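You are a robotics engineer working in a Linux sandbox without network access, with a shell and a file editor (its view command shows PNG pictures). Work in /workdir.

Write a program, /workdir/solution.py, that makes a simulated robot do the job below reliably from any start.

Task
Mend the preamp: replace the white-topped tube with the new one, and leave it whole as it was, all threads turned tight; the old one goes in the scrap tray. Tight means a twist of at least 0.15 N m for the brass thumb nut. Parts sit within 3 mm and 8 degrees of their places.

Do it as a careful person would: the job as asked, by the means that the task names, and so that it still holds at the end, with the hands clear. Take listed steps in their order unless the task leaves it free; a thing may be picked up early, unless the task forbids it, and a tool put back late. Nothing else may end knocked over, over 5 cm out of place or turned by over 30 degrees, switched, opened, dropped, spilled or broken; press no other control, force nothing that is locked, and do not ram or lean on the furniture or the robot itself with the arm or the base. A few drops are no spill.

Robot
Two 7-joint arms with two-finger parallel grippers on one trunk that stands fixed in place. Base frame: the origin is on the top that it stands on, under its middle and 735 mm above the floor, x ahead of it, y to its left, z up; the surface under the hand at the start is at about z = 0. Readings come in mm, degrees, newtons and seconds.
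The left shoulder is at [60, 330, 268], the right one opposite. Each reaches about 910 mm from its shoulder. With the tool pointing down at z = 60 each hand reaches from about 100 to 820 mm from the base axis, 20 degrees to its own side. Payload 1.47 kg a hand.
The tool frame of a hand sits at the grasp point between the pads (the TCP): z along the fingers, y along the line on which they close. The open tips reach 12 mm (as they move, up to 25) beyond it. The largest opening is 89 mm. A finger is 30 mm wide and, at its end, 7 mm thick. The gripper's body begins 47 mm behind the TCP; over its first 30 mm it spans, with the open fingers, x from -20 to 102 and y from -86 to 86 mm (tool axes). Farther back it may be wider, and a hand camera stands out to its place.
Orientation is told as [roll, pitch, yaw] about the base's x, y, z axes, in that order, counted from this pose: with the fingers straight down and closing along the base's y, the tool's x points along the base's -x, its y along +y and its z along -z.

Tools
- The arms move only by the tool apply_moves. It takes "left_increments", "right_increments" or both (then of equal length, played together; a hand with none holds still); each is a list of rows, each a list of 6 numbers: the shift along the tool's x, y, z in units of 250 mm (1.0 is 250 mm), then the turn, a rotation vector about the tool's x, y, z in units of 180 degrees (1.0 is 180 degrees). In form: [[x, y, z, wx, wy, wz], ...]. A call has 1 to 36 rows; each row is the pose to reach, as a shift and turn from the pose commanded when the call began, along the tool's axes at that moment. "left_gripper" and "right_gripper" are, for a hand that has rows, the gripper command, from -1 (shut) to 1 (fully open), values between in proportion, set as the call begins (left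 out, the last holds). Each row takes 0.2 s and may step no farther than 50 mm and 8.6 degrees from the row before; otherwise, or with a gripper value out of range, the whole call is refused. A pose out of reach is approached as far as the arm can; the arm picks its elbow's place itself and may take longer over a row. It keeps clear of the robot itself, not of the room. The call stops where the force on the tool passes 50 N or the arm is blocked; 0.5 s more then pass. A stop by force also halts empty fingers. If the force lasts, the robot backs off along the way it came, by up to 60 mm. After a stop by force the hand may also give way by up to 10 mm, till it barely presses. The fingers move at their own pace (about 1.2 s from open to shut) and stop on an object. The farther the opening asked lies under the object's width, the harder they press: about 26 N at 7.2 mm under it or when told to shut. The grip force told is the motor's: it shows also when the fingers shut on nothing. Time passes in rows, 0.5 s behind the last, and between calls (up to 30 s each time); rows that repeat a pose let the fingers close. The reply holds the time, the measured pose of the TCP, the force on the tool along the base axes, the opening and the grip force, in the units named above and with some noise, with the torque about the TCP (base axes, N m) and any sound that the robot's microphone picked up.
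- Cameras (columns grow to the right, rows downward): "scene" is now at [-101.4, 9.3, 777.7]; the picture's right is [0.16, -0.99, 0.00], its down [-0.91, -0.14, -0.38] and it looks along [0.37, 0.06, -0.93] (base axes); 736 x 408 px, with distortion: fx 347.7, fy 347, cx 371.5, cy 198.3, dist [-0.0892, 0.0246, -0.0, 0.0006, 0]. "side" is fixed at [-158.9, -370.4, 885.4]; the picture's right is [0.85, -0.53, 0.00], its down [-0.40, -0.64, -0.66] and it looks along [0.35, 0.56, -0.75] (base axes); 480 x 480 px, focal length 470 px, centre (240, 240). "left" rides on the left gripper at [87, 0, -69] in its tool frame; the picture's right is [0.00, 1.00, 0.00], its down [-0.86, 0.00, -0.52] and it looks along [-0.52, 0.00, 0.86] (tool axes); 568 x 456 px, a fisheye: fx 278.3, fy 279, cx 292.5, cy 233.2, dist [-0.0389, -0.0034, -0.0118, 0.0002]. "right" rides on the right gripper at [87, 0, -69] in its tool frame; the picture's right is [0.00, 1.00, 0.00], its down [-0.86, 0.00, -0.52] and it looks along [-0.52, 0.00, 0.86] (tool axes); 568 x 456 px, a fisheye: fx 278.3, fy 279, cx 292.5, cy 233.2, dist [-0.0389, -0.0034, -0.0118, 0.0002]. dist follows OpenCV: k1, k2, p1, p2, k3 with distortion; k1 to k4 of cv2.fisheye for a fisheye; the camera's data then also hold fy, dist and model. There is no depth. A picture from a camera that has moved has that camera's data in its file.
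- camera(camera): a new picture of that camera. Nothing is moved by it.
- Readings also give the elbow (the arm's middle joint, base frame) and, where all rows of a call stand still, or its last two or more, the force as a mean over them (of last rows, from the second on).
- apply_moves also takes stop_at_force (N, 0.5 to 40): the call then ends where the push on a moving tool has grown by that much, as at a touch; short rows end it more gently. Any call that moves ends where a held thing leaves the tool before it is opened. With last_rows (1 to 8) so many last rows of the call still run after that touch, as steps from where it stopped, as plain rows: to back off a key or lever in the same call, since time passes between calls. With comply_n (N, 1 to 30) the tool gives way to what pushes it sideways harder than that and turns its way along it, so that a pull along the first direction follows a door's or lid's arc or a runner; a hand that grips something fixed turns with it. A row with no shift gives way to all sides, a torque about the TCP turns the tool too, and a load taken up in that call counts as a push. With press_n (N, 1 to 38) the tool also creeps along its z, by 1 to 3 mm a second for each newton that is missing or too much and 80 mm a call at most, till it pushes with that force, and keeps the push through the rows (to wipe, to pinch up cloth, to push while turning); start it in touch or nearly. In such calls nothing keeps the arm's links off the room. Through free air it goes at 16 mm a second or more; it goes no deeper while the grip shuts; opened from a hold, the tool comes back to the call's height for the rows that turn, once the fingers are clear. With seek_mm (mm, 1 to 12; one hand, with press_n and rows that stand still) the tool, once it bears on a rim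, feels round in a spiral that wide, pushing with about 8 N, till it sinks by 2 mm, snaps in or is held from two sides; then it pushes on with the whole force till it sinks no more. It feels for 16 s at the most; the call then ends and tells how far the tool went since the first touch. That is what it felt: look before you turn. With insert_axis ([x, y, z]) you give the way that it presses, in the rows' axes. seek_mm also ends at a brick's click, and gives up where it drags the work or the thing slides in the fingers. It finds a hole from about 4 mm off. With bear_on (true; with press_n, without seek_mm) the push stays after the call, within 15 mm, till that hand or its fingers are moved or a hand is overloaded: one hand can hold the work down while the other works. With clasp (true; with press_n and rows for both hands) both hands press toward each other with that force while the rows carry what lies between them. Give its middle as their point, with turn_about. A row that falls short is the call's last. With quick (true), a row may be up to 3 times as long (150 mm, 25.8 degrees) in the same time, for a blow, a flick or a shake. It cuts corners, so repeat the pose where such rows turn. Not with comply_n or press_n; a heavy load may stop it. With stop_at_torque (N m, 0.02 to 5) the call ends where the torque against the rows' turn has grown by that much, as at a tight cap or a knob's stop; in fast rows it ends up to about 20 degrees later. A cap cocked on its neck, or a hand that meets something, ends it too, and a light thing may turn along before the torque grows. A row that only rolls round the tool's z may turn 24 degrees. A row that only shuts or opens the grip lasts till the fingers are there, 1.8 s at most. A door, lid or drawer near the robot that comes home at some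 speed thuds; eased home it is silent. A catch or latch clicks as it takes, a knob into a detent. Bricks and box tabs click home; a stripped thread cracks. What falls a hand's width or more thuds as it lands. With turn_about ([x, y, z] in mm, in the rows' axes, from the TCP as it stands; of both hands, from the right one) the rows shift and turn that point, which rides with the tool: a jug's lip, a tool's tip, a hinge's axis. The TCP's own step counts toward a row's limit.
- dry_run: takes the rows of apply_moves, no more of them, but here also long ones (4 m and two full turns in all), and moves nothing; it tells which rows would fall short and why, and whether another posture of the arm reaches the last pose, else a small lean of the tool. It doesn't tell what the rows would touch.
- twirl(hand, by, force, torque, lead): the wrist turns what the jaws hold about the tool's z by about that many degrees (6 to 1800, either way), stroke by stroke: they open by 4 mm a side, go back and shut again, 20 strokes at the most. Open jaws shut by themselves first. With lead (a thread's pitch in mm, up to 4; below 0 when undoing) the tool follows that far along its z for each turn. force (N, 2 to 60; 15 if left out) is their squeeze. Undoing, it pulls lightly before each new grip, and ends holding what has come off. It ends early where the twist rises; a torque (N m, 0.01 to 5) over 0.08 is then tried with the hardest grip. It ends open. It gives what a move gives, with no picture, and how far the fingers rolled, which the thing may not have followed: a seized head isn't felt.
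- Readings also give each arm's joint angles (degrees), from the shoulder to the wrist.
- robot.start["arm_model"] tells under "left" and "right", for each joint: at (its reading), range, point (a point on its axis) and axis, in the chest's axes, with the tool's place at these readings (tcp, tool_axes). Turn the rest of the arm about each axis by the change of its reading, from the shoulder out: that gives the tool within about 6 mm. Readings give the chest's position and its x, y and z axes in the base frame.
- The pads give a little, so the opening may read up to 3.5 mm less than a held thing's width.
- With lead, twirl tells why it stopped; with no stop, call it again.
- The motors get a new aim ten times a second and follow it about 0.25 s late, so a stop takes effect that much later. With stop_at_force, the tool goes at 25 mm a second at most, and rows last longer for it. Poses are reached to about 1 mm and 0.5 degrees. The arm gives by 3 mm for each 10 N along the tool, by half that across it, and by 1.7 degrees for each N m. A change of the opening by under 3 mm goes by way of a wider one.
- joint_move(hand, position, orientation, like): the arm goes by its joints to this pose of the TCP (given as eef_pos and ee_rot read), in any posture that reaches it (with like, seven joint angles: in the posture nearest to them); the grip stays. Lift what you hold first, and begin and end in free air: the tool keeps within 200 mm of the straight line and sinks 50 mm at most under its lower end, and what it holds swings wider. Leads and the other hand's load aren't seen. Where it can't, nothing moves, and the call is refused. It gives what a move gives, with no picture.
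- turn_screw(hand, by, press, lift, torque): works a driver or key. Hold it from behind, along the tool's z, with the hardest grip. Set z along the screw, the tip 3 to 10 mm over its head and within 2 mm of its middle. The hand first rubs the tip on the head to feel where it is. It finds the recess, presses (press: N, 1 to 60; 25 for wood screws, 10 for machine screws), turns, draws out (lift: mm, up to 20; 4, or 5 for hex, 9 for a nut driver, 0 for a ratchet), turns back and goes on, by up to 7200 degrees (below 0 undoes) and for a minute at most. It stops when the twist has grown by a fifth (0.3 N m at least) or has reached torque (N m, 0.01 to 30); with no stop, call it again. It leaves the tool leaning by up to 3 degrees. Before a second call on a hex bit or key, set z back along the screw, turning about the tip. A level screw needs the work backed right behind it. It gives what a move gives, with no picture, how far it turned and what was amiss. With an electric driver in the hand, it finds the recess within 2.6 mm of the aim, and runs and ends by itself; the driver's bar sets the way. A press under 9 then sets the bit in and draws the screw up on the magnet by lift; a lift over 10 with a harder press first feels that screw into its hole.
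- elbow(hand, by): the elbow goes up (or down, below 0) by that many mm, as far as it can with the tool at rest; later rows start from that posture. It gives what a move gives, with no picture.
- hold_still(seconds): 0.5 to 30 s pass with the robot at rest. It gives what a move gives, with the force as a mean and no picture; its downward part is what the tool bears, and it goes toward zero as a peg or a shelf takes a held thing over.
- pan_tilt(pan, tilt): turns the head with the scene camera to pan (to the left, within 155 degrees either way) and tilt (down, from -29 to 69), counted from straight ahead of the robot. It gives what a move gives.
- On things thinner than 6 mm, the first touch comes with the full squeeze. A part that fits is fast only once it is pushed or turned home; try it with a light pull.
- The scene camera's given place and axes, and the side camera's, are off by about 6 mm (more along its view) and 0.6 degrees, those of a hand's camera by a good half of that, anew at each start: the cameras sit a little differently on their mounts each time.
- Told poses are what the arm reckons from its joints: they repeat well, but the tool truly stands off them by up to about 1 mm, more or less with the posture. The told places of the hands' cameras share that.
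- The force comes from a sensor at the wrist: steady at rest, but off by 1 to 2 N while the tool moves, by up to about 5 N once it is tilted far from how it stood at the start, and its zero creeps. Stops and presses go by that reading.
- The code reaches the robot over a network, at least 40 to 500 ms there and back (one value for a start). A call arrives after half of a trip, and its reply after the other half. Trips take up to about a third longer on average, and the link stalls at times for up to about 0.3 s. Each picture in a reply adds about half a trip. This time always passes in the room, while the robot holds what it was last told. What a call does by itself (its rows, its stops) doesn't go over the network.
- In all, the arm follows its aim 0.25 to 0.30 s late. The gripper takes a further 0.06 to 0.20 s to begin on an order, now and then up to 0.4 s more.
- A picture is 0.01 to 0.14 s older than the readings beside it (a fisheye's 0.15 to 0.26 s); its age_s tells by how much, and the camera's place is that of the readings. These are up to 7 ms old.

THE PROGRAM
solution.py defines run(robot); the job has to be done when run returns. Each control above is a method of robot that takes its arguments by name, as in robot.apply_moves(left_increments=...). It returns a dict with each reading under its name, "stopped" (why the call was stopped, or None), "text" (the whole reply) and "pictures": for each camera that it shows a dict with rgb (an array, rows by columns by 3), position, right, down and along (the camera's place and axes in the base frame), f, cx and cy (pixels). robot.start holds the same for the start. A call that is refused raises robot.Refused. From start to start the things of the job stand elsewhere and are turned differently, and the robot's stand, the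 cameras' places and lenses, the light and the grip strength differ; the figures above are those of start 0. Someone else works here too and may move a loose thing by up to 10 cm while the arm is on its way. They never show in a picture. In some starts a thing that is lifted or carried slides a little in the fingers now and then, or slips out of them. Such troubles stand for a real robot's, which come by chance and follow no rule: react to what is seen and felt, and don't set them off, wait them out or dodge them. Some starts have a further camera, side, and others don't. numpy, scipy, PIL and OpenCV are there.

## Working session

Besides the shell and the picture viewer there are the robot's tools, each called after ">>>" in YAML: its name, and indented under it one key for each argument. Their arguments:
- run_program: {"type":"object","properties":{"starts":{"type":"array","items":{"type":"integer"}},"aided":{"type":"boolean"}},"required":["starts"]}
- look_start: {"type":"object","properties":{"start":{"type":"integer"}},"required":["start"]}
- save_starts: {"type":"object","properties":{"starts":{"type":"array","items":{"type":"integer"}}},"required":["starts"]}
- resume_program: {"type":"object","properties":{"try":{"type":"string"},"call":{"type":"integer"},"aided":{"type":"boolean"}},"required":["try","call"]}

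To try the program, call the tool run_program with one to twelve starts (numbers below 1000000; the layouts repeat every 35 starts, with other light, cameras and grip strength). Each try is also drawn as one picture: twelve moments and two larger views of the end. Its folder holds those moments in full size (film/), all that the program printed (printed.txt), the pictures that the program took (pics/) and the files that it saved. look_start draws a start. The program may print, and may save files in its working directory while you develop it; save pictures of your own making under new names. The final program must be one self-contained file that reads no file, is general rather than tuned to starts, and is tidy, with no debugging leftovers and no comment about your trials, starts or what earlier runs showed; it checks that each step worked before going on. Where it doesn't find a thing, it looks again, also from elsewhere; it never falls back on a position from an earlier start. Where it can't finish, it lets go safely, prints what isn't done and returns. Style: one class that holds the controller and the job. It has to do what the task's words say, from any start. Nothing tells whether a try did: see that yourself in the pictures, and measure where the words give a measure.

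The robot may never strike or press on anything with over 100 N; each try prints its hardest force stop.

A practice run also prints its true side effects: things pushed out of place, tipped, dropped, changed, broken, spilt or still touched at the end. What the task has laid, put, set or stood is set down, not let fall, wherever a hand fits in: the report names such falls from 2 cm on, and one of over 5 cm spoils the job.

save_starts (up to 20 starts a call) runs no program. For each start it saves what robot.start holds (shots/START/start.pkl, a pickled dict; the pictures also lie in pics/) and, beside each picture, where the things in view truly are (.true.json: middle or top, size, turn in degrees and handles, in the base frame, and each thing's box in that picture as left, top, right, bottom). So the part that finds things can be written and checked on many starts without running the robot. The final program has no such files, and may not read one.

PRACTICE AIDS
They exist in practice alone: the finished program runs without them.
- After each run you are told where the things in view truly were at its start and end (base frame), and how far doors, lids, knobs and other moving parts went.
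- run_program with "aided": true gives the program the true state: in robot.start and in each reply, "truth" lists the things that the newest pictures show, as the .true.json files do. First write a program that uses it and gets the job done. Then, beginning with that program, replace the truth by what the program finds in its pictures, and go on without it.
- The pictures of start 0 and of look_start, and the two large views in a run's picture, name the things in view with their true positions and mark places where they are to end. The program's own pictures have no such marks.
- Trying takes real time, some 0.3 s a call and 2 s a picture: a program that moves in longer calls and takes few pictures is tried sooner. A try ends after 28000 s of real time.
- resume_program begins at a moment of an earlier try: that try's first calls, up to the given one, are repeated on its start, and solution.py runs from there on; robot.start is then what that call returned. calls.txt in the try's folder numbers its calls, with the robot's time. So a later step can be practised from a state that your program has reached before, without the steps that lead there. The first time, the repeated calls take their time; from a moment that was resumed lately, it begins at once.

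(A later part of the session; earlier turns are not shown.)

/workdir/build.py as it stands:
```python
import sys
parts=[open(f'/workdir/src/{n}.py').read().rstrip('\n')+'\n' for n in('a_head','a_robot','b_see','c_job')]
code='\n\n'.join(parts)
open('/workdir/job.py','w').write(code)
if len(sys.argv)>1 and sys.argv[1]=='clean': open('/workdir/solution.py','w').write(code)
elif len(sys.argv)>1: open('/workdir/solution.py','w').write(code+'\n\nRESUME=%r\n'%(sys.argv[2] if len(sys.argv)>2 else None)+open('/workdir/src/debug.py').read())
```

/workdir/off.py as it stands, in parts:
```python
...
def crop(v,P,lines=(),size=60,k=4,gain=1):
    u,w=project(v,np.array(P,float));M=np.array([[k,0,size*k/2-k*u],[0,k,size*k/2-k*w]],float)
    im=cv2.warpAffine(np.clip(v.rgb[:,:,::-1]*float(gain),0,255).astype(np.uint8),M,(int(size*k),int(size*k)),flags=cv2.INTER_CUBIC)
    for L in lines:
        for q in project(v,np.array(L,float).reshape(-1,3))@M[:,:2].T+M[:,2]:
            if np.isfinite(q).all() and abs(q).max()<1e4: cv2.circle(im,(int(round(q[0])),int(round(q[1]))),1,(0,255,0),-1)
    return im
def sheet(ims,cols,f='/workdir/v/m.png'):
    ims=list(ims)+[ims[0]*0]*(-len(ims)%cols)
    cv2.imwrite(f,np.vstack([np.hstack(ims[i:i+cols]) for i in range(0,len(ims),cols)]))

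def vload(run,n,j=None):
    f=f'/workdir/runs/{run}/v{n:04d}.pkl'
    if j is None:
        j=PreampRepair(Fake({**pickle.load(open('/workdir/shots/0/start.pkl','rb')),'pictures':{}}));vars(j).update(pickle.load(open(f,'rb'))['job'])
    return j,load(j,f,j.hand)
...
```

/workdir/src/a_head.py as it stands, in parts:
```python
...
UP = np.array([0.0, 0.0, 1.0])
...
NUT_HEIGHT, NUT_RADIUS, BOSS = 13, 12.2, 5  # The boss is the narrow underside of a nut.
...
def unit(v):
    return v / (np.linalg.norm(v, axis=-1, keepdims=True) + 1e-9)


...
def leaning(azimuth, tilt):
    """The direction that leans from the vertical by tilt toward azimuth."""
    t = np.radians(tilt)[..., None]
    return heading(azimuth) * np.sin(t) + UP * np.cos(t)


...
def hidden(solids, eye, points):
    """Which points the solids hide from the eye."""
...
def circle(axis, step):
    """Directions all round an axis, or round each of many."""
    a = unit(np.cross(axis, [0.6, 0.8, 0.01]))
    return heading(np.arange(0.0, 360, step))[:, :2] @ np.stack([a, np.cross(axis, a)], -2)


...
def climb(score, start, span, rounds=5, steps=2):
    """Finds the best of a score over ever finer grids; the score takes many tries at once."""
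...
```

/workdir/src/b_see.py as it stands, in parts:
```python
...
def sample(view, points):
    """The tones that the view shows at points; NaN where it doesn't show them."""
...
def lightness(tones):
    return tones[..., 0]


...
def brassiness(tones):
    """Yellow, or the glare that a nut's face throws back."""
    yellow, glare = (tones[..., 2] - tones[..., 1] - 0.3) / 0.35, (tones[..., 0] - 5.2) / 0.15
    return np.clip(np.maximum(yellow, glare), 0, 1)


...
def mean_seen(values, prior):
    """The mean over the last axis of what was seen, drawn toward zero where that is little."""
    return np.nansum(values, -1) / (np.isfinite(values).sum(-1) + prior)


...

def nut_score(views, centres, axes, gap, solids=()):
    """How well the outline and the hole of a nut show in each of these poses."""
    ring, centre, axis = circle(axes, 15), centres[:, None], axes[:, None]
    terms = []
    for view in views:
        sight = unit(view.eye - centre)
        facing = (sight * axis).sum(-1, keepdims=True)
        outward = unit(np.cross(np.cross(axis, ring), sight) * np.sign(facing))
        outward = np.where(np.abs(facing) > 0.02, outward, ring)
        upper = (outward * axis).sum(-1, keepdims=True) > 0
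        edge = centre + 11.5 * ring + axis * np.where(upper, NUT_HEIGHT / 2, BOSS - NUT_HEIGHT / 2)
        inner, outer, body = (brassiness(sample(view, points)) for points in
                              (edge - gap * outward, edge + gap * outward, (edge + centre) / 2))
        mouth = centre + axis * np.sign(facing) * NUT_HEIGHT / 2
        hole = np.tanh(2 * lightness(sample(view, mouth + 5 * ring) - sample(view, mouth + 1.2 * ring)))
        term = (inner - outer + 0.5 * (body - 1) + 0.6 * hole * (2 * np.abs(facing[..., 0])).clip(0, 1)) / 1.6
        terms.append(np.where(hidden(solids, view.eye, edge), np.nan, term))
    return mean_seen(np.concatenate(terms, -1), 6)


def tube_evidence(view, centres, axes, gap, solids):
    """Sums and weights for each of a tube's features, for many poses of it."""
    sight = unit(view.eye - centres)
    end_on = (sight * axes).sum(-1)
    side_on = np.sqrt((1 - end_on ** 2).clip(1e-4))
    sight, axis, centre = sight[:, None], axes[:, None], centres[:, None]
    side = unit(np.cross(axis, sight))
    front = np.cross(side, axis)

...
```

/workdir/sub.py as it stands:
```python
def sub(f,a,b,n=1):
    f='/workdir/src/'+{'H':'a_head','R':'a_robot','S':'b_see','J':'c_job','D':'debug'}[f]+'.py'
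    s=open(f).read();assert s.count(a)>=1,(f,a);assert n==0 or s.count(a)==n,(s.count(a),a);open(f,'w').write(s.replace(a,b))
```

```bash
cd /workdir && python3 - <<'E'
a=open('src/b_see.py').read()
i=a.index('def nut_score(');k=a.index('def tube_evidence(')
a=a[:i]+'''def nut_score(views, centres, axes, gap, solids=()):
    """How well the outline, the near face and the hole of a nut show in each of these poses."""
    ring, centre, axis = circle(axes, 15), centres[:, None], axes[:, None]
    top, under = (centre + 11.5 * ring + axis * (NUT_HEIGHT / 2 - drop) for drop in (0, NUT_HEIGHT - BOSS))
    terms = []
    for view in views:
        sight = unit(view.eye - centre)
        facing = (sight * axis).sum(-1, keepdims=True)
        outward = unit(np.cross(np.cross(axis, ring), sight) * np.sign(facing))
        edge = np.where((outward * axis).sum(-1, keepdims=True) > 0, top, under)
        inner, outer, body = (brassiness(sample(view, points)) for points in
                              (edge - gap * outward, edge + gap * outward, (edge + centre) / 2))
        rim_, mouth = np.where(facing > 0, top, under), centre + axis * np.sign(facing) * NUT_HEIGHT / 2
        face = sample(view, rim_ - gap * outward) - sample(view, rim_ + gap * outward)
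        hole = sample(view, mouth + 5 * ring) - sample(view, mouth + 1.2 * ring)
        end = np.tanh(2 * np.linalg.norm(face, axis=-1)) + 0.6 * np.tanh(2 * lightness(hole)) - 0.4
        term = (inner - outer + 0.5 * (body - 1) + end * (2 * np.abs(facing[..., 0])).clip(0, 1)) / 2
        terms.append(np.where(hidden(solids, view.eye, edge), np.nan, term))
    return mean_seen(np.concatenate(terms, -1), 6)


'''+a[k:]
open('src/b_see.py','w').write(a)
E
python3 build.py; cat > t10.py <<'E'
from off import *
for run,LL,c in(('031_start12',([161,166],[186,192],[170,174,178,182]),(175,180,129.5)),('032_start12',([214,219],[214,223]),(276,-12,15.5))):
  for L in LL:
    j,_=vload(run,L[0]);V=[vload(run,n,j)[1] for n in L]
    print(L,[round(float(climb(lambda p:nut_score(V,p,np.tile(leaning(np.array(0.),np.array(t)),(len(p),1)),1.5),c,(3,3,0))[1]),2) for t in(0.,180.)])
E
python3 t10.py; python3 t9.py 2>&1 | sed 's/array//g; s/np.float64//g' | cut -c1-120
```

```text
[161, 166] [0.66, 0.69]
[186, 192] [0.63, 0.73]
[170, 174, 178, 182] [0.81, 0.84]
[214, 219] [0.87, 0.53]
[214, 223] [0.88, 0.58]
032_start12 4 25 1.0s (([ 185.8, -147.9,   12.2]), -78, 94, (0.49)) true ([186.0, -149.0, 12.0], 90) -80 False
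032_start12 2 25 0.5s (([ 185.7, -148.5,   12.1]), -81, 92, (0.57)) true ([186.0, -149.0, 12.0], 90) -80 False
032_start12 3 140 0.8s (([ 185.9, -148.2,   12.1]), -78, 88, (0.55)) true ([186.0, -149.0, 12.0], 90) -80 False
032_start12 2 25 0.6s (([ 187.2, -148.7,   13.4]), -104, 126, (0.46)) true ([186.0, -149.0, 12.0], 90) -80 False
032_start12 3 25 1.0s (([275.9, -11.5,  15.5]), 0, 0, (0.94)) true ([276.0, -12.0, 16.0], 0) 0 (([275.7, -11.5,  22. ]),
032_start12 2 25 0.8s (([275.6, -11.2,  16.3]), 0, 0, (0.92)) true ([276.0, -12.0, 16.0], 0) 0 (([275.9, -11.6,  22.8]),
032_start12 2 140 2.5s (([275.6, -11.8,  15.5]), 0, 0, (0.91)) true ([276.0, -12.0, 16.0], 0) 0 (([275.4, -11.3,  22. ])
032_start12 2 25 0.7s (([276.3, -11.3,  15.5]), 0, 0, (0.92)) true ([276.0, -12.0, 16.0], 0) 0 (([276. , -11.6,  22. ]),
032_start12 3 25 1.3s (([225.4, -50.6,  21.3]), -152, 95, (0.64)) true ([224.0, -51.0, 21.0], 90) 25 False
032_start12 2 25 0.9s (([222.9, -53. ,  22.2]), -163, 131, (0.47)) true ([224.0, -51.0, 21.0], 90) 25 False
032_start12 2 140 0.3s None true ([224.0, -51.0, 21.0], 90) 25 None
032_start12 2 25 0.7s (([225.2, -50.6,  21.3]), -153, 94, (0.79)) true ([224.0, -51.0, 21.0], 90) 25 False
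032_start12 3 25 1.2s (([186.9, -50.8,  21.5]), 31, 82, (0.67)) true ([187.0, -51.0, 21.0], 90) -155 False
032_start12 2 25 1.1s (([186.6, -51. ,  21.5]), 31, 83, (0.6)) true ([187.0, -51.0, 21.0], 90) -155 False
032_start12 2 140 1.7s (([187. , -50.6,  21.7]), 31, 81, (0.61)) true ([187.0, -51.0, 21.0], 90) -155 False
032_start12 2 25 0.7s (([187.3, -50.7,  21.5]), 31, 82, (0.76)) true ([187.0, -51.0, 21.0], 90) -155 False
031_start12 2 140 1.4s (([175.2, 179.9, 129.5]), 0, 180, (0.72)) true ([175.0, 180.0, 129.0], 180)  False
031_start12 2 25 0.7s (([175.1, 180.1, 129.5]), 0, 180, (0.76)) true ([175.0, 180.0, 129.0], 180)  False
031_start12 4 520 1.8s (([175.1, 179.9, 129.5]), 0, 180, (0.87)) true ([175.0, 180.0, 129.0], 180)  False
031_start18 2 25 0.6s (([194.4, 218.4, 136.3]), 0, 0, (0.92)) true ([195.0, 218.0, 135.0], 0)  (([194.3, 218.1, 142.8]),
031_start4 2 25 0.8s (([339.5,  41.3,  16.3]), 0, 0, (0.88)) true ([340.0, 42.0, 16.0], 0)  (([338.9,  41.1,  22.8]), (0
031_start4 2 25 0.7s (([285.1,  41. ,  16.1]), 0, 0, (0.95)) true ([286.0, 42.0, 16.0], 0)  (([284.5,  41.1,  22.6]), (0
031_start10 2 25 0.8s (([340.2,  91.8,  15.5]), 0, 0, (0.89)) true ([341.0, 92.0, 16.0], 0)  (([339.6,  91.7,  22. ]), (
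031_start10 2 25 0.7s (([285.7,  91. ,  15.5]), 0, 0, (0.9)) true ([286.0, 91.0, 16.0], 0)  (([285.4,  90.9,  22. ]), (0
031_start34 2 25 0.8s (([339.2,  42.1,  17. ]), 0, 0, (0.94)) true ([340.0, 42.0, 16.0], 0)  (([339.4,  42.3,  23.5]), (
031_start34 2 25 0.7s (([285.7,  42.5,  16.4]), 0, 0, (0.93)) true ([286.0, 43.0, 16.0], 0)  (([285.2,  42.5,  22.9]), (
026_start2 2 25 0.8s (([338.3,  41.5,  15.5]), 0, 0, (0.92)) true None  (([337.6,  41.6,  22. ]), (0.78))
026_start2 2 25 0.7s (([283.8,  41. ,  15.5]), 0, 0, (0.9)) true None  (([283.2,  41.1,  22. ]), (0.64))
026_start7 2 25 0.8s (([340.2,  42.1,  15.5]), 0, 0, (0.89)) true None  (([339.5,  42. ,  22. ]), (0.81))
026_start7 2 25 0.7s (([285.7,  42.1,  15.5]), 0, 0, (0.96)) true None  (([285.2,  42.3,  22. ]), (0.76))
026_start7 2 25 0.7s (([210. ,  28.9,  15.5]), 0, 0, (0.9)) true None  (([209.7,  29. ,  22. ]), (0.69))
026_start7 2 25 0.8s (([209.6,  28.6,  15.5]), 0, 0, (0.95)) true None  (([209.5,  28.6,  22. ]), (0.71))
026_start7 2 25 0.8s (([209.3,  32.1,  15.5]), 0, 0, (0.96)) true None  (([209.3,  32.2,  22. ]), (0.7))
026_start16 2 25 0.8s (([339.1,  40.4,  16.4]), 0, 0, (0.84)) true None  (([338.3,  40.3,  22.9]), (0.76))
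026_start16 2 25 0.8s (([285. ,  40.8,  16.9]), 0, 0, (0.93)) true None  (([284.5,  40.8,  23.4]), (0.65))
```

```bash
cd /workdir && python3 - <<'E'
from sub import sub
sub('S','''        face = sample(view, rim_ - gap * outward) - sample(view, rim_ + gap * outward)
        hole = sample(view, mouth + 5 * ring) - sample(view, mouth + 1.2 * ring)
        end = np.tanh(2 * np.linalg.norm(face, axis=-1)) + 0.6 * np.tanh(2 * lightness(hole)) - 0.4
''','''        deep, face, beyond = (lightness(sample(view, rim_ + k * gap * outward)) for k in (-1.8, -0.6, 0.8))
        hole = lightness(sample(view, mouth + 5 * ring) - sample(view, mouth + 1.2 * ring))
        end = np.tanh(3 * np.abs(face - beyond)) - np.tanh(3 * np.abs(face - deep)) + 0.6 * np.tanh(2 * hole)
''')
E
python3 build.py; python3 t10.py; python3 t9.py 2>&1 | sed 's/array//g; s/np.float64//g' | cut -c1-110 | head -24
```

```text
[161, 166] [0.63, 0.61]
[186, 192] [0.59, 0.64]
[170, 174, 178, 182] [0.71, 0.79]
[214, 219] [0.84, 0.47]
[214, 223] [0.82, 0.48]
032_start12 4 25 1.1s (([ 185.6, -147.9,   12.1]), -77, 93, (0.47)) true ([186.0, -149.0, 12.0], 90) -80 False
032_start12 2 25 0.6s (([ 185.4, -147.1,   12.5]), -74, 98, (0.54)) true ([186.0, -149.0, 12.0], 90) -80 False
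032_start12 3 140 0.9s (([ 185.6, -147.9,   12.1]), -77, 93, (0.53)) true ([186.0, -149.0, 12.0], 90) -80 Fals
032_start12 2 25 0.6s (([ 187. , -148.4,   13.4]), -101, 125, (0.39)) true ([186.0, -149.0, 12.0], 90) -80 Fal
032_start12 3 25 1.3s (([275.6, -11.8,  15.5]), 0, 0, (0.87)) true ([276.0, -12.0, 16.0], 0) 0 (([275.7, -11.5
032_start12 2 25 0.7s (([275.4, -11.4,  16.4]), 0, 0, (0.9)) true ([276.0, -12.0, 16.0], 0) 0 (([275.8, -11.6,
032_start12 2 140 2.4s (([275.3, -11.3,  16.4]), 0, 0, (0.93)) true ([276.0, -12.0, 16.0], 0) 0 (([275. , -11.
032_start12 2 25 0.6s (([276.2, -11.2,  15.5]), 0, 0, (0.84)) true ([276.0, -12.0, 16.0], 0) 0 (([276. , -11.6
032_start12 3 25 0.9s (([225.8, -50.5,  21.4]), -156, 96, (0.62)) true ([224.0, -51.0, 21.0], 90) 25 False
032_start12 2 25 0.7s (([224. , -50.5,  21.8]), -159, 79, (0.44)) true ([224.0, -51.0, 21.0], 90) 25 False
032_start12 2 140 0.2s None true ([224.0, -51.0, 21.0], 90) 25 None
032_start12 2 25 0.7s (([225.7, -50.5,  21.3]), -156, 95, (0.77)) true ([224.0, -51.0, 21.0], 90) 25 False
032_start12 3 25 1.0s (([186.7, -51. ,  21.1]), 28, 88, (0.66)) true ([187.0, -51.0, 21.0], 90) -155 False
032_start12 2 25 0.8s (([186.4, -51. ,  21.1]), 29, 88, (0.59)) true ([187.0, -51.0, 21.0], 90) -155 False
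032_start12 2 140 1.1s (([186.6, -51. ,  21.1]), 28, 88, (0.55)) true ([187.0, -51.0, 21.0], 90) -155 False
032_start12 2 25 0.5s (([186.7, -50.9,  21.2]), 27, 94, (0.77)) true ([187.0, -51.0, 21.0], 90) -155 False
031_start12 2 140 1.2s (([173.8, 178.9, 129.5]), 0, 0, (0.66)) true ([175.0, 180.0, 129.0], 180)  (([174.3, 17
031_start12 2 25 0.5s (([174.7, 179.9, 129.5]), 0, 180, (0.67)) true ([175.0, 180.0, 129.0], 180)  False
031_start12 4 520 1.4s (([175. , 179.8, 129.5]), 0, 180, (0.82)) true ([175.0, 180.0, 129.0], 180)  False
031_start18 2 25 0.4s (([194.3, 218.3, 136.5]), 0, 0, (0.97)) true ([195.0, 218.0, 135.0], 0)  (([194.3, 217.9
031_start4 2 25 0.6s (([339.5,  41.3,  16.4]), 0, 0, (0.96)) true ([340.0, 42.0, 16.0], 0)  (([338.9,  41.1,  
031_start4 2 25 0.6s (([284.9,  41. ,  16.3]), 0, 0, (1.01)) true ([286.0, 42.0, 16.0], 0)  (([284.5,  41.2,  
031_start10 2 25 0.6s (([340.1,  91.9,  15.5]), 0, 0, (0.96)) true ([341.0, 92.0, 16.0], 0)  (([339.6,  91.7, 
031_start10 2 25 0.6s (([285.5,  90.9,  16.3]), 0, 0, (0.98)) true ([286.0, 91.0, 16.0], 0)  (([285.3,  90.9, 
```

```bash
cd /workdir && python3 - <<'E'
from off import *
ims=[];c=np.array([175.1,180,123.]);R=circle(UP,20)
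j,_=vload('031_start12',161);V=[vload('031_start12',n,j)[1] for n in(161,166,170,174,178,182,186,192)]
for v in V: ims.append(crop(v,c+[0,0,8],[c+UP*8+11.7*R,c+11.7*R[::2],c+UP*13+2.5*R[::3]],size=50,k=7))
sheet(ims,4)
def f(p):
    out=0
    for v in V:
        a,b=(lightness(sample(v,p[:,None,:3]+(p[:,3,None,None]+s)*R)) for s in(-0.8,0.8));out=out+np.tanh(np.abs(a-b)*2).mean(-1)
    return out/len(V)
for z in range(127,139): print(z,*[round(float(climb(f,(175,180,z,r),(1,1,0,0))[1]),2) for r in(6,11.5,12)])
E
```

```text
127 0.39 0.46 0.46
128 0.39 0.45 0.47
129 0.35 0.46 0.45
130 0.39 0.47 0.49
131 0.45 0.49 0.54
132 0.5 0.51 0.58
133 0.51 0.52 0.6
134 0.48 0.49 0.55
135 0.45 0.39 0.42
136 0.37 0.35 0.35
137 0.45 0.33 0.34
138 0.44 0.28 0.27
```

View /workdir/v/m.png

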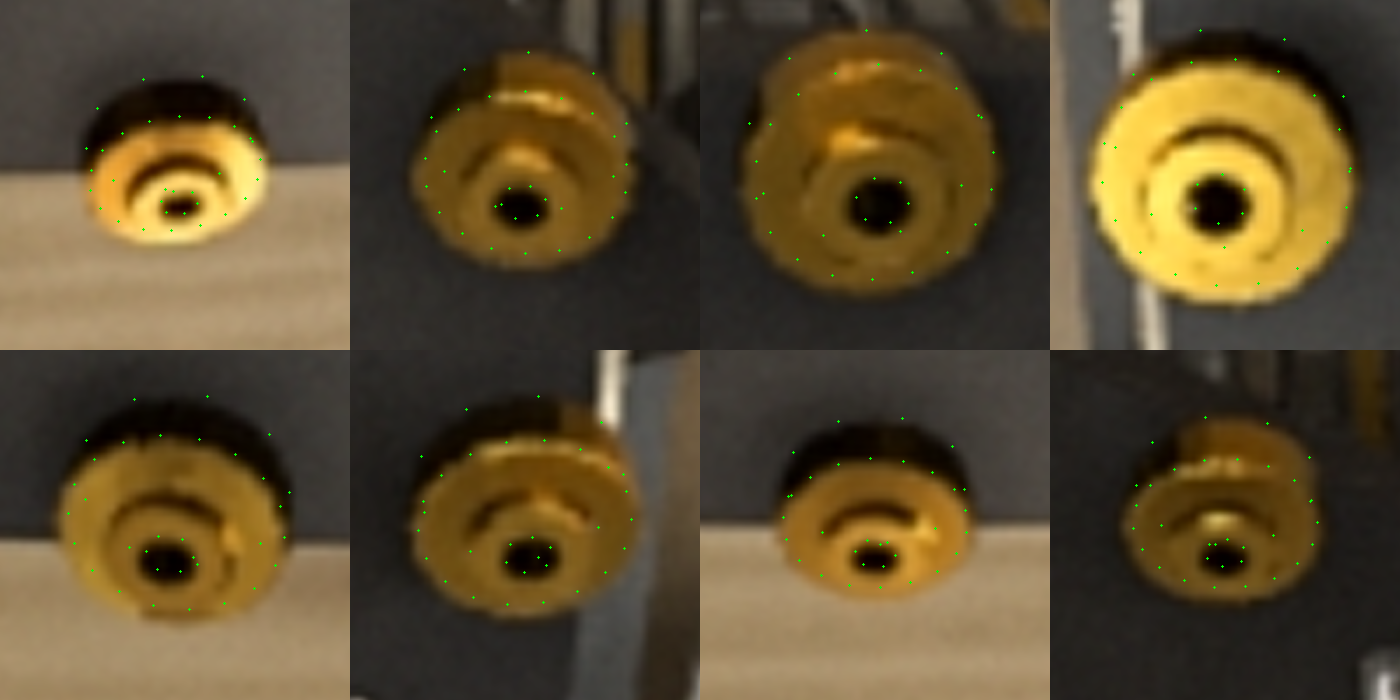

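```bash
cd /workdir; wc src/*.py; cat src/a_head.py src/a_robot.py
```

```text
  219  1394  9207 src/a_head.py
  163  1103  7987 src/a_robot.py
  431  2878 22022 src/b_see.py
  793  4081 39384 src/c_job.py
   68   279  4277 src/debug.py
 1674  9735 82877 total
"""Mends the preamp: swaps its white-topped tube for the new one and closes it up again.

Lengths are in mm and angles in degrees. A "place" is (x, y, turn) on the table. The preamp's own
axes start in the middle of its cage: u points to its back and v to its left.
"""
from collections import defaultdict
from functools import lru_cache, partial
from heapq import heappop, heappush
from itertools import islice
from types import SimpleNamespace as Record

import cv2
import numpy as np
from scipy.optimize import least_squares
from scipy.spatial.transform import Rotation

UP = np.array([0.0, 0.0, 1.0])
HANDS = ("right", "left")

# Heights over the table.
MAT, TRAY_FLOOR, TRAY_RIM, CHASSIS, SOCKET_TOP, CAGE_TOP, STUD_TOP = 9, 4, 28, 39, 51, 123, 135
# The preamp's parts, in its own axes.
BOARD = (-60, 120), (-240, 240)
BODY = (-45, 105), (-105, 105)
TRANSFORMER = (56, 98), (19, 80)
CAPACITORS = (65, 89), (-81, -18)
KNOBS = (-58, -45), (-82, 82)
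RING_STANDS = (-15, 180, 0), (75, 180, 0)
CAGE = (-28, 28), (-83, 83)
TRAY = (-57, 57), (-42, 42)
STUD_V, SOCKET_V = 68, 26
CAGE_HEIGHT, THREAD_TURNS, PITCH = 84, 6, 1.0
NUT_HEIGHT, NUT_RADIUS, BOSS = 13, 12.2, 5  # The boss is the narrow underside of a nut.
# A tube, along its axis: pins, brown base, glass, and a dome round DOME.
PINS, BASE, DOME, TUBE_LENGTH, BASE_RADIUS, GLASS_RADIUS = 11, 29.5, 60.3, 74, 14.6, 13.7
FLAT_TILT = 91.7  # from the vertical, of a tube that lies on level ground
# Where parts wait on the free end of the mat, in the board's axes.
WAITING = {"cage": (-15, -204), "new tube": (92, -215), "old tube": (92, -215),
           "left nut": (40, -158), "right nut": (94, -158)}
# A tube or a nut that is laid at this spot, with its top this way, is easy to stand up.
LYING_SPOT, TUBE_WAY, NUT_WAY = (40, -190), 235, 205
# How a nut gets back upright, by the quarter turns that it is off: the hand's lean as it takes the
# nut and its roll from there, after which the nut falls the rest of a quarter turn.
NUT_ROLLS = (), ((30, -65), (-30, 65), (15, -50), (-15, 50), (45, -65), (0, 50)), ((45, -80), (-30, 80))
# How far the TCP is over the underside of what the hand holds from above.
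NUT_HOLD, TUBE_HOLD, CAGE_HOLD = 27.5, 65, 83
# The hand's turns against the preamp as a tube goes in (clear of the posts, with the red mark in
# view), and their costs.
FITTING_TURNS = (-52, 0), (45, 3)
# How far back from a point and how high over it the hand is held to look at it, best first.
CLOSE_UP = (90, 100), (40, 120), (140, 115), (90, 160), (0, 160), (-50, 190)
FROM_ABOVE = (20, 85), (0, 120), (-40, 130), (60, 130)
TIGHT = 0.28  # N m, with a margin over what is asked
# Joint angles of an arm that is out of the way, and of one that is about to work.
PARKED = {"right": (-20, -30, 0, 120, 0, 90, 0), "left": (-155, 25, 0, 95, 0, 60, 0)}
READY = {"right": (45, -10, 0, 105, 0, 85, 0), "left": (-25, -20, 0, 105, 0, 95, 0)}
HAND_CAMERA = np.array([87.0, 0.0, -69.0])
ROW_UNITS = np.array([250, 250, 250, 180, 180, 180])
WIDE_OPEN, HOVER = 89, 70


# ---------------------------------------------------------------------------------- geometry

def unit(v):
    return v / (np.linalg.norm(v, axis=-1, keepdims=True) + 1e-9)


def heading(angle):
    a = np.radians(angle)
    return np.stack([np.cos(a), np.sin(a), np.zeros_like(a)], -1)


def bearing(v):
    return np.degrees(np.arctan2(v[1], v[0]))


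def leaning(azimuth, tilt):
    """The direction that leans from the vertical by tilt toward azimuth."""
    t = np.radians(tilt)[..., None]
    return heading(azimuth) * np.sin(t) + UP * np.cos(t)


def wrapped(angle):
    return (angle + 180) % 360 - 180


def turned(axis, angle):
    return Rotation.from_rotvec(np.asarray(axis) * angle, degrees=True).as_matrix()


def turn_between(a, b):
    """The rotation vector from orientation a to b, in the axes of a."""
    return Rotation.from_matrix(a.T @ b).as_rotvec(degrees=True)


def aligning(a, b):
    """The least rotation that takes direction a to b."""
    return turned(unit(np.cross(a, b)), np.degrees(np.arccos(np.clip(a @ b, -1, 1))))


def downward(yaw):
    """The tool's axes with the fingers straight down."""
    return turned(UP, yaw) @ np.diag([-1.0, 1.0, -1.0])


def grid(*axes):
    return np.stack(np.meshgrid(*axes, indexing="ij"), -1).astype(float)


def placed(place, points):
    """Points given in a thing's own axes, for one place of it or for many."""
    place, points = np.asarray(place, float)[..., None, :], np.asarray(points, float)
    c, s = np.cos(np.radians(place[..., 2])), np.sin(np.radians(place[..., 2]))
    u, v, z = points[..., 0], points[..., 1], points[..., 2]
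    return np.stack([place[..., 0] + c * u - s * v, place[..., 1] + s * u + c * v, z + 0 * c], -1)


def rim(shape, z, spacing=10):
    """Points round a rectangle, and their outward normals."""
    points, normals = [], []
    for k in (0, 1):
        low, high = shape[1 - k]
        for t in np.linspace(low + 5, high - 5, int((high - low) / spacing) + 1):
            for side, sign in zip(shape[k], (-1, 1)):
                points.append((side, t, z) if k == 0 else (t, side, z))
                normals.append((sign, 0, 0) if k == 0 else (0, sign, 0))
    return np.array(points, float), np.array(normals, float)


def block(place, u, v, z, corner=0):
    """An upright box with rounded corners."""
    middle = placed(place, [[np.mean(u), np.mean(v), np.mean(z)]])[0]
    return Record(middle=middle, axes=turned(UP, place[2]), corner=corner, top=z[1],
                  half=np.ptp([u, v, z], axis=1) / 2)


def post(point, radius, z):
    return block((point[0], point[1], 0), (-radius, radius), (-radius, radius), z, radius)


def outside(a, b):
    """The signed distance from a shape, given the distances along two of its axes."""
    return np.hypot(np.maximum(a, 0), np.maximum(b, 0)) + np.minimum(np.maximum(a, b), 0)


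def beside(solid, points):
    """The signed distance of points from a solid, as seen from above."""
    d = np.abs((points - solid.middle) @ solid.axes) - solid.half + solid.corner
    return outside(d[..., 0], d[..., 1]) - solid.corner


def distance(solid, points):
    return outside(beside(solid, points), np.abs(points[..., 2] - solid.middle[2]) - solid.half[2])


def hidden(solids, eye, points):
    """Which points the solids hide from the eye."""
    covered, span = np.zeros(points.shape[:-1], bool), np.vstack([eye, points.reshape(-1, 3)]).T.copy()
    low, high = span.min(1), span.max(1)
    for solid in solids:
        if (np.abs(solid.middle - (low + high) / 2) > (high - low) / 2 + np.abs(solid.axes) @ solid.half).any():
            continue
        start, way = (eye - solid.middle) @ solid.axes, (points - eye) @ solid.axes + 1e-9
        half = solid.half - np.array([0.2, 0.2, 0]) * solid.corner
        a, b = (-half - start) / way, (half - start) / way
        covered |= np.minimum(a, b).max(-1).clip(0) < np.maximum(a, b).min(-1).clip(None, 1)
    return covered


def shell(x, y, z, far_y=None, spacing=7):
    """Points on a box whose width may change from y at z[0] to far_y at z[1]."""
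    far_y = far_y or y
    counts = [int(abs(b - a) / spacing) + 2 for a, b in (x, far_y, z)]
    s = grid(*[np.linspace(0, 1, n) for n in counts]).reshape(-1, 3)
    a, b, c = s[((s == 0) | (s == 1)).any(1)].T
    across = (1 - c) * (y[0] + b * (y[1] - y[0])) + c * (far_y[0] + b * (far_y[1] - far_y[0]))
    return np.c_[x[0] + a * (x[1] - x[0]), across, z[0] + c * (z[1] - z[0])]


def circle(axis, step):
    """Directions all round an axis, or round each of many."""
    a = unit(np.cross(axis, [0.6, 0.8, 0.01]))
    return heading(np.arange(0.0, 360, step))[:, :2] @ np.stack([a, np.cross(axis, a)], -2)


def nut_shape(centre, axis):
    return np.vstack([centre + axis * t * NUT_HEIGHT + NUT_RADIUS * circle(axis, 45) for t in (-0.5, 0.5)])


def tube_shape(centre, axis):
    profile = ((0, 9), (PINS, 15), (BASE, 15), (45, 14), (DOME, 14), (TUBE_LENGTH, 3))
    return np.vstack([centre + axis * (t - TUBE_LENGTH / 2) + r * circle(axis, 45) for t, r in profile])


def tube_solid(tube):
    level = np.hypot(*tube.axis[:2])
    length, height = 15 + 22 * level, 15 + 22 * abs(tube.axis[2])
    return block((*tube.centre[:2], bearing(tube.axis)), (-length, length), (-15, 15),
                 (tube.centre[2] - height, tube.centre[2] + height), 15)


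def climb(score, start, span, rounds=5, steps=2):
    """Finds the best of a score over ever finer grids; the score takes many tries at once."""
    best, span = np.array(start, float), np.array(span, float)
    moves = grid(*[np.linspace(-1, 1, 2 * steps + 1) if s else [0] for s in span])
    for _ in range(rounds):
        tries = best + moves.reshape(-1, len(span)) * span
        values = np.concatenate([score(tries[i:i + 4000]) for i in range(0, len(tries), 4000)])
        best, span = tries[np.argmax(values)], span / 2
    return best, values.max()


def peaks(values, count):
    """Flat indices of the highest local peaks of a map."""
    values = values.astype(np.float32)
    top = (values >= cv2.dilate(values, np.ones((7, 7), np.uint8))) & (values > 0)
    return sorted(np.flatnonzero(top), key=lambda i: -values.flat[i])[:count]


# ---------------------------------------------------------------------------------- hand and arm

def pose(position, tool, opening=WIDE_OPEN, cost=0.0):
    """A pose of the hand; where there is a choice, those of low cost come first."""
    return Record(position=np.array(position, float), tool=tool, opening=opening, cost=cost)


def shifted(goal, step):
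    return pose(goal.position + step, goal.tool, goal.opening, goal.cost)


def raised(goal, height):
    return shifted(goal, UP * height)


def between(a, b, share):
    return pose(a.position + (b.position - a.position) * share,
                a.tool @ turned(turn_between(a.tool, b.tool), share))


def tip_reach(opening):
    return float(np.interp(opening, [12, 25, 35, 50, 70, 89], [25, 24.8, 24.2, 22.3, 18.4, 11.8]))


def hand_shape(opening):
    """The hand's convex parts in the tool's axes: (fingers, the rest, what its camera can't see)."""
    tip, pad = tip_reach(opening), opening / 2
    finger = [shell((-15, 15), (pad, pad + 7), (tip, tip - 12)),
              shell((-15, 15), (pad, pad + 13), (tip - 12, tip - 42))]
    knuckle = [shell((-18, 18), (pad, pad + 14), (tip - 42, tip - 72), (pad - 5, pad + 43), 10),
               shell((-18, 18), (pad - 5, pad + 48), (tip - 72, tip - 90), spacing=12)]
    body = [shell((-22, 38), (-52, 52), (-47, -160), spacing=14)]
    behind = [shell((68, 112), (-15, 15), (-66, -106), spacing=12),
              shell((38, 68), (-15, 15), (-85, -130), spacing=15),
              shell((-58, -22), (-30, 30), (-88, -127), spacing=14)]
    return (finger + [part * [1, -1, 1] for part in finger],
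            knuckle + [part * [1, -1, 1] for part in knuckle] + body, behind)


@lru_cache(None)
def hand_points(opening):
    """Points on the hand, and the room that each of them needs."""
    fingers, body, behind = hand_shape(opening)
    fingers, rest = np.vstack(fingers), np.vstack(body + behind)
    return np.vstack([fingers, rest]), np.repeat([2, 7], [len(fingers), len(rest)])


def hand_room(goal, solids, load=None):
    """How much more room than they need the hand and its load have at a pose."""
    points, needs = hand_points(round(goal.opening))
    over_table = (goal.position[2] + points @ goal.tool[2] - needs)[needs > 2].min()
    if load is not None:
        points, needs = np.vstack([points, load]), np.r_[needs, np.full(len(load), 6)]
    points = goal.position + points @ goal.tool.T
    near = [solid for solid in solids if beside(solid, goal.position) < 220]
    return min([over_table] + [(distance(solid, points) - needs).min() for solid in near])


def arm_at(model, angles):
    """The arm's joints and its tool's pose at these joint angles."""
    angles = np.array(angles, float)
    turn, shift, joints, axes = np.eye(3), model.chest, [], []
    steps = turned(model.axis, (angles - model.at)[:, None])
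    for point, axis, step in zip(model.point, model.axis, steps):
        joints.append(turn @ point + shift)
        axes.append(turn @ axis)
        turn = turn @ step
        shift = joints[-1] - turn @ point
    arm = pose(turn @ model.tcp + shift, turn @ model.tool_axes.T)
    arm.angles, arm.joints, arm.axes = angles, np.array(joints), np.array(axes)
    return arm


def posture(model, goal):
    """The arm as near to a pose as it gets with its elbow up; "fits" tells if it gets there."""
    upright = np.array([0, 0, 0.02, 0, 0, 0])

    def misses(angles):
        arm = arm_at(model, np.r_[angles, 0])
        return np.r_[arm.position - goal.position, 200 * (arm.tool - goal.tool)[:, 2], upright @ angles]

    def slopes(angles):
        arm = arm_at(model, np.r_[angles, 0])
        motion = np.c_[np.cross(arm.axes, arm.position - arm.joints),
                       200 * np.cross(arm.axes, arm.tool[:, 2])]
        return np.vstack([np.radians(motion[:6]).T, upright])

    low, high = np.array([[-130, -85, -42, 25, -110, 15], [130, 90, 42, 180, 110, 165]])
    swing = bearing(goal.position - 200 * goal.tool[:, 2] - model.point[0]) * model.axis[0, 2]
    start = np.clip([swing, -10, 0, 110, 0, 80], low + 1, high - 1)
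    best = least_squares(misses, start, slopes, (low, high), ftol=1e-3, max_nfev=40)
    arm = arm_at(model, np.r_[best.x, 0])
    roll = turn_between(arm.tool, goal.tool)[2] * np.sign(arm.axes[6] @ arm.tool[:, 2])
    arm = arm_at(model, np.r_[best.x, roll])
    arm.fits = np.linalg.norm(best.fun[:6]) < 1.5 and abs(roll) < 165
    return arm


def arm_room(arm, solids):
    """How much room the forearm and the wrist have."""
    bends = [arm.joints[3], arm.joints[5], arm.position - 247 * arm.tool[:, 2],
             arm.position - 170 * arm.tool[:, 2]]
    spine = np.vstack([np.linspace(a, b, 5)[1:] for a, b in zip(bends, bends[1:])])
    others = [solid for solid in solids if beside(solid, arm.joints[0]) > 0]  # all but its own stand
    return min([spine[:, 2].min() - MAT] + [distance(solid, spine).min() for solid in others]) - 55


def tube_grasps(tube):
    """Ways to take a tube between the fingers, with the hand leaning along them."""
    if tube.tilt == 0:
        choices = [(yaw, 53, 45, 0) for yaw in range(0, 360, 15)]
    else:
        choices = [(bearing(tube.axis) + flip + skew, along, opening, cost + (48 - along) / 7)
                   for flip in (0, 180) for along in (48, 36, 20)
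                   for skew, opening, cost in ((0, 54, 0), (0, 42, 2), (0, 36, 5), (12, 46, 5), (-12, 46, 5))]
    grasps = []
    for yaw, along, opening, cost in choices:
        for lean in range(-60, 61, 15):
            tool = downward(yaw) @ turned((0, 1, 0), lean)
            fingers = tool[:, 2]
            position = tube.centre + tube.axis * (along - TUBE_LENGTH / 2) - 12 * fingers
            grasp = pose(position, tool, opening, cost + (lean / 15) ** 2 / 2 + abs(lean) / 10)
            if tube.tilt <= 65:
                grasps.append(grasp)
                continue
            # The fingers' corners reach only so deep under the middle of a lying tube.
            corner = 12.8 * abs(fingers[2]) + 15 * abs(tool[2, 0])
            for depth, extra in ((10.5, 0), (4, 6), (-1.5, 20))[:3 if abs(lean) <= 15 else 2]:
                grasps.append(pose(position + UP * (corner - depth), tool, opening, grasp.cost + extra))
    return grasps


def carried(name, points, grasp, righting=np.eye(3), lying=False):
    """A thing in the hand: its outline in the tool's axes, and the tool's axes to put it down with."""
    return Record(name=name, points=(points - grasp.position) @ grasp.tool, resting=righting @ grasp.tool,
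                  lying=lying)


def nut_grasps(nut, lean, roll):
    """Ways to take a nut by its rim with the hand at a lean, from which a roll brings it toward upright."""
    way = bearing(nut.axis)
    yaws = range(0, 360, 15) if nut.tilt % 180 == 0 else [way + 180 * (roll > 0)] if roll else [way, way + 180]
    offset = lean / 4.5, 0, NUT_HEIGHT / 2 - NUT_HOLD - 3.3 * (lean != 0)
    tools = [downward(yaw) @ turned((0, 1, 0), lean) for yaw in yaws]
    return [pose(nut.centre + tool @ offset, tool, opening, 40 - opening) for tool in tools for opening in (40, 32)]


def nut_load(name, nut, grasp, roll):
    """A nut in a grasp; unless it is upright after the roll, it is to lie where it can be rolled on."""
    righting, lying = turned(grasp.tool[:, 1], roll), nut.tilt - abs(roll) > 55
    if lying:
        righting = turned(UP, NUT_WAY - bearing(righting @ nut.axis)) @ righting
    return carried(name, nut_shape(nut.centre, nut.axis), grasp, righting, lying)


def tube_load(name, tube, grasp, lying=False):
    """A tube as it comes to be in a grasp, whose pads turn it square to them."""
    across = grasp.tool[:, 1]
    axis = unit(tube.axis - across * (tube.axis @ across))
    way = bearing(axis)
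    righting = (turned(UP, TUBE_WAY - way) @ aligning(axis, leaning(way, FLAT_TILT)) if lying else
                aligning(axis, UP))
    return carried(name, tube_shape(tube.centre, axis), grasp, righting, lying)
```

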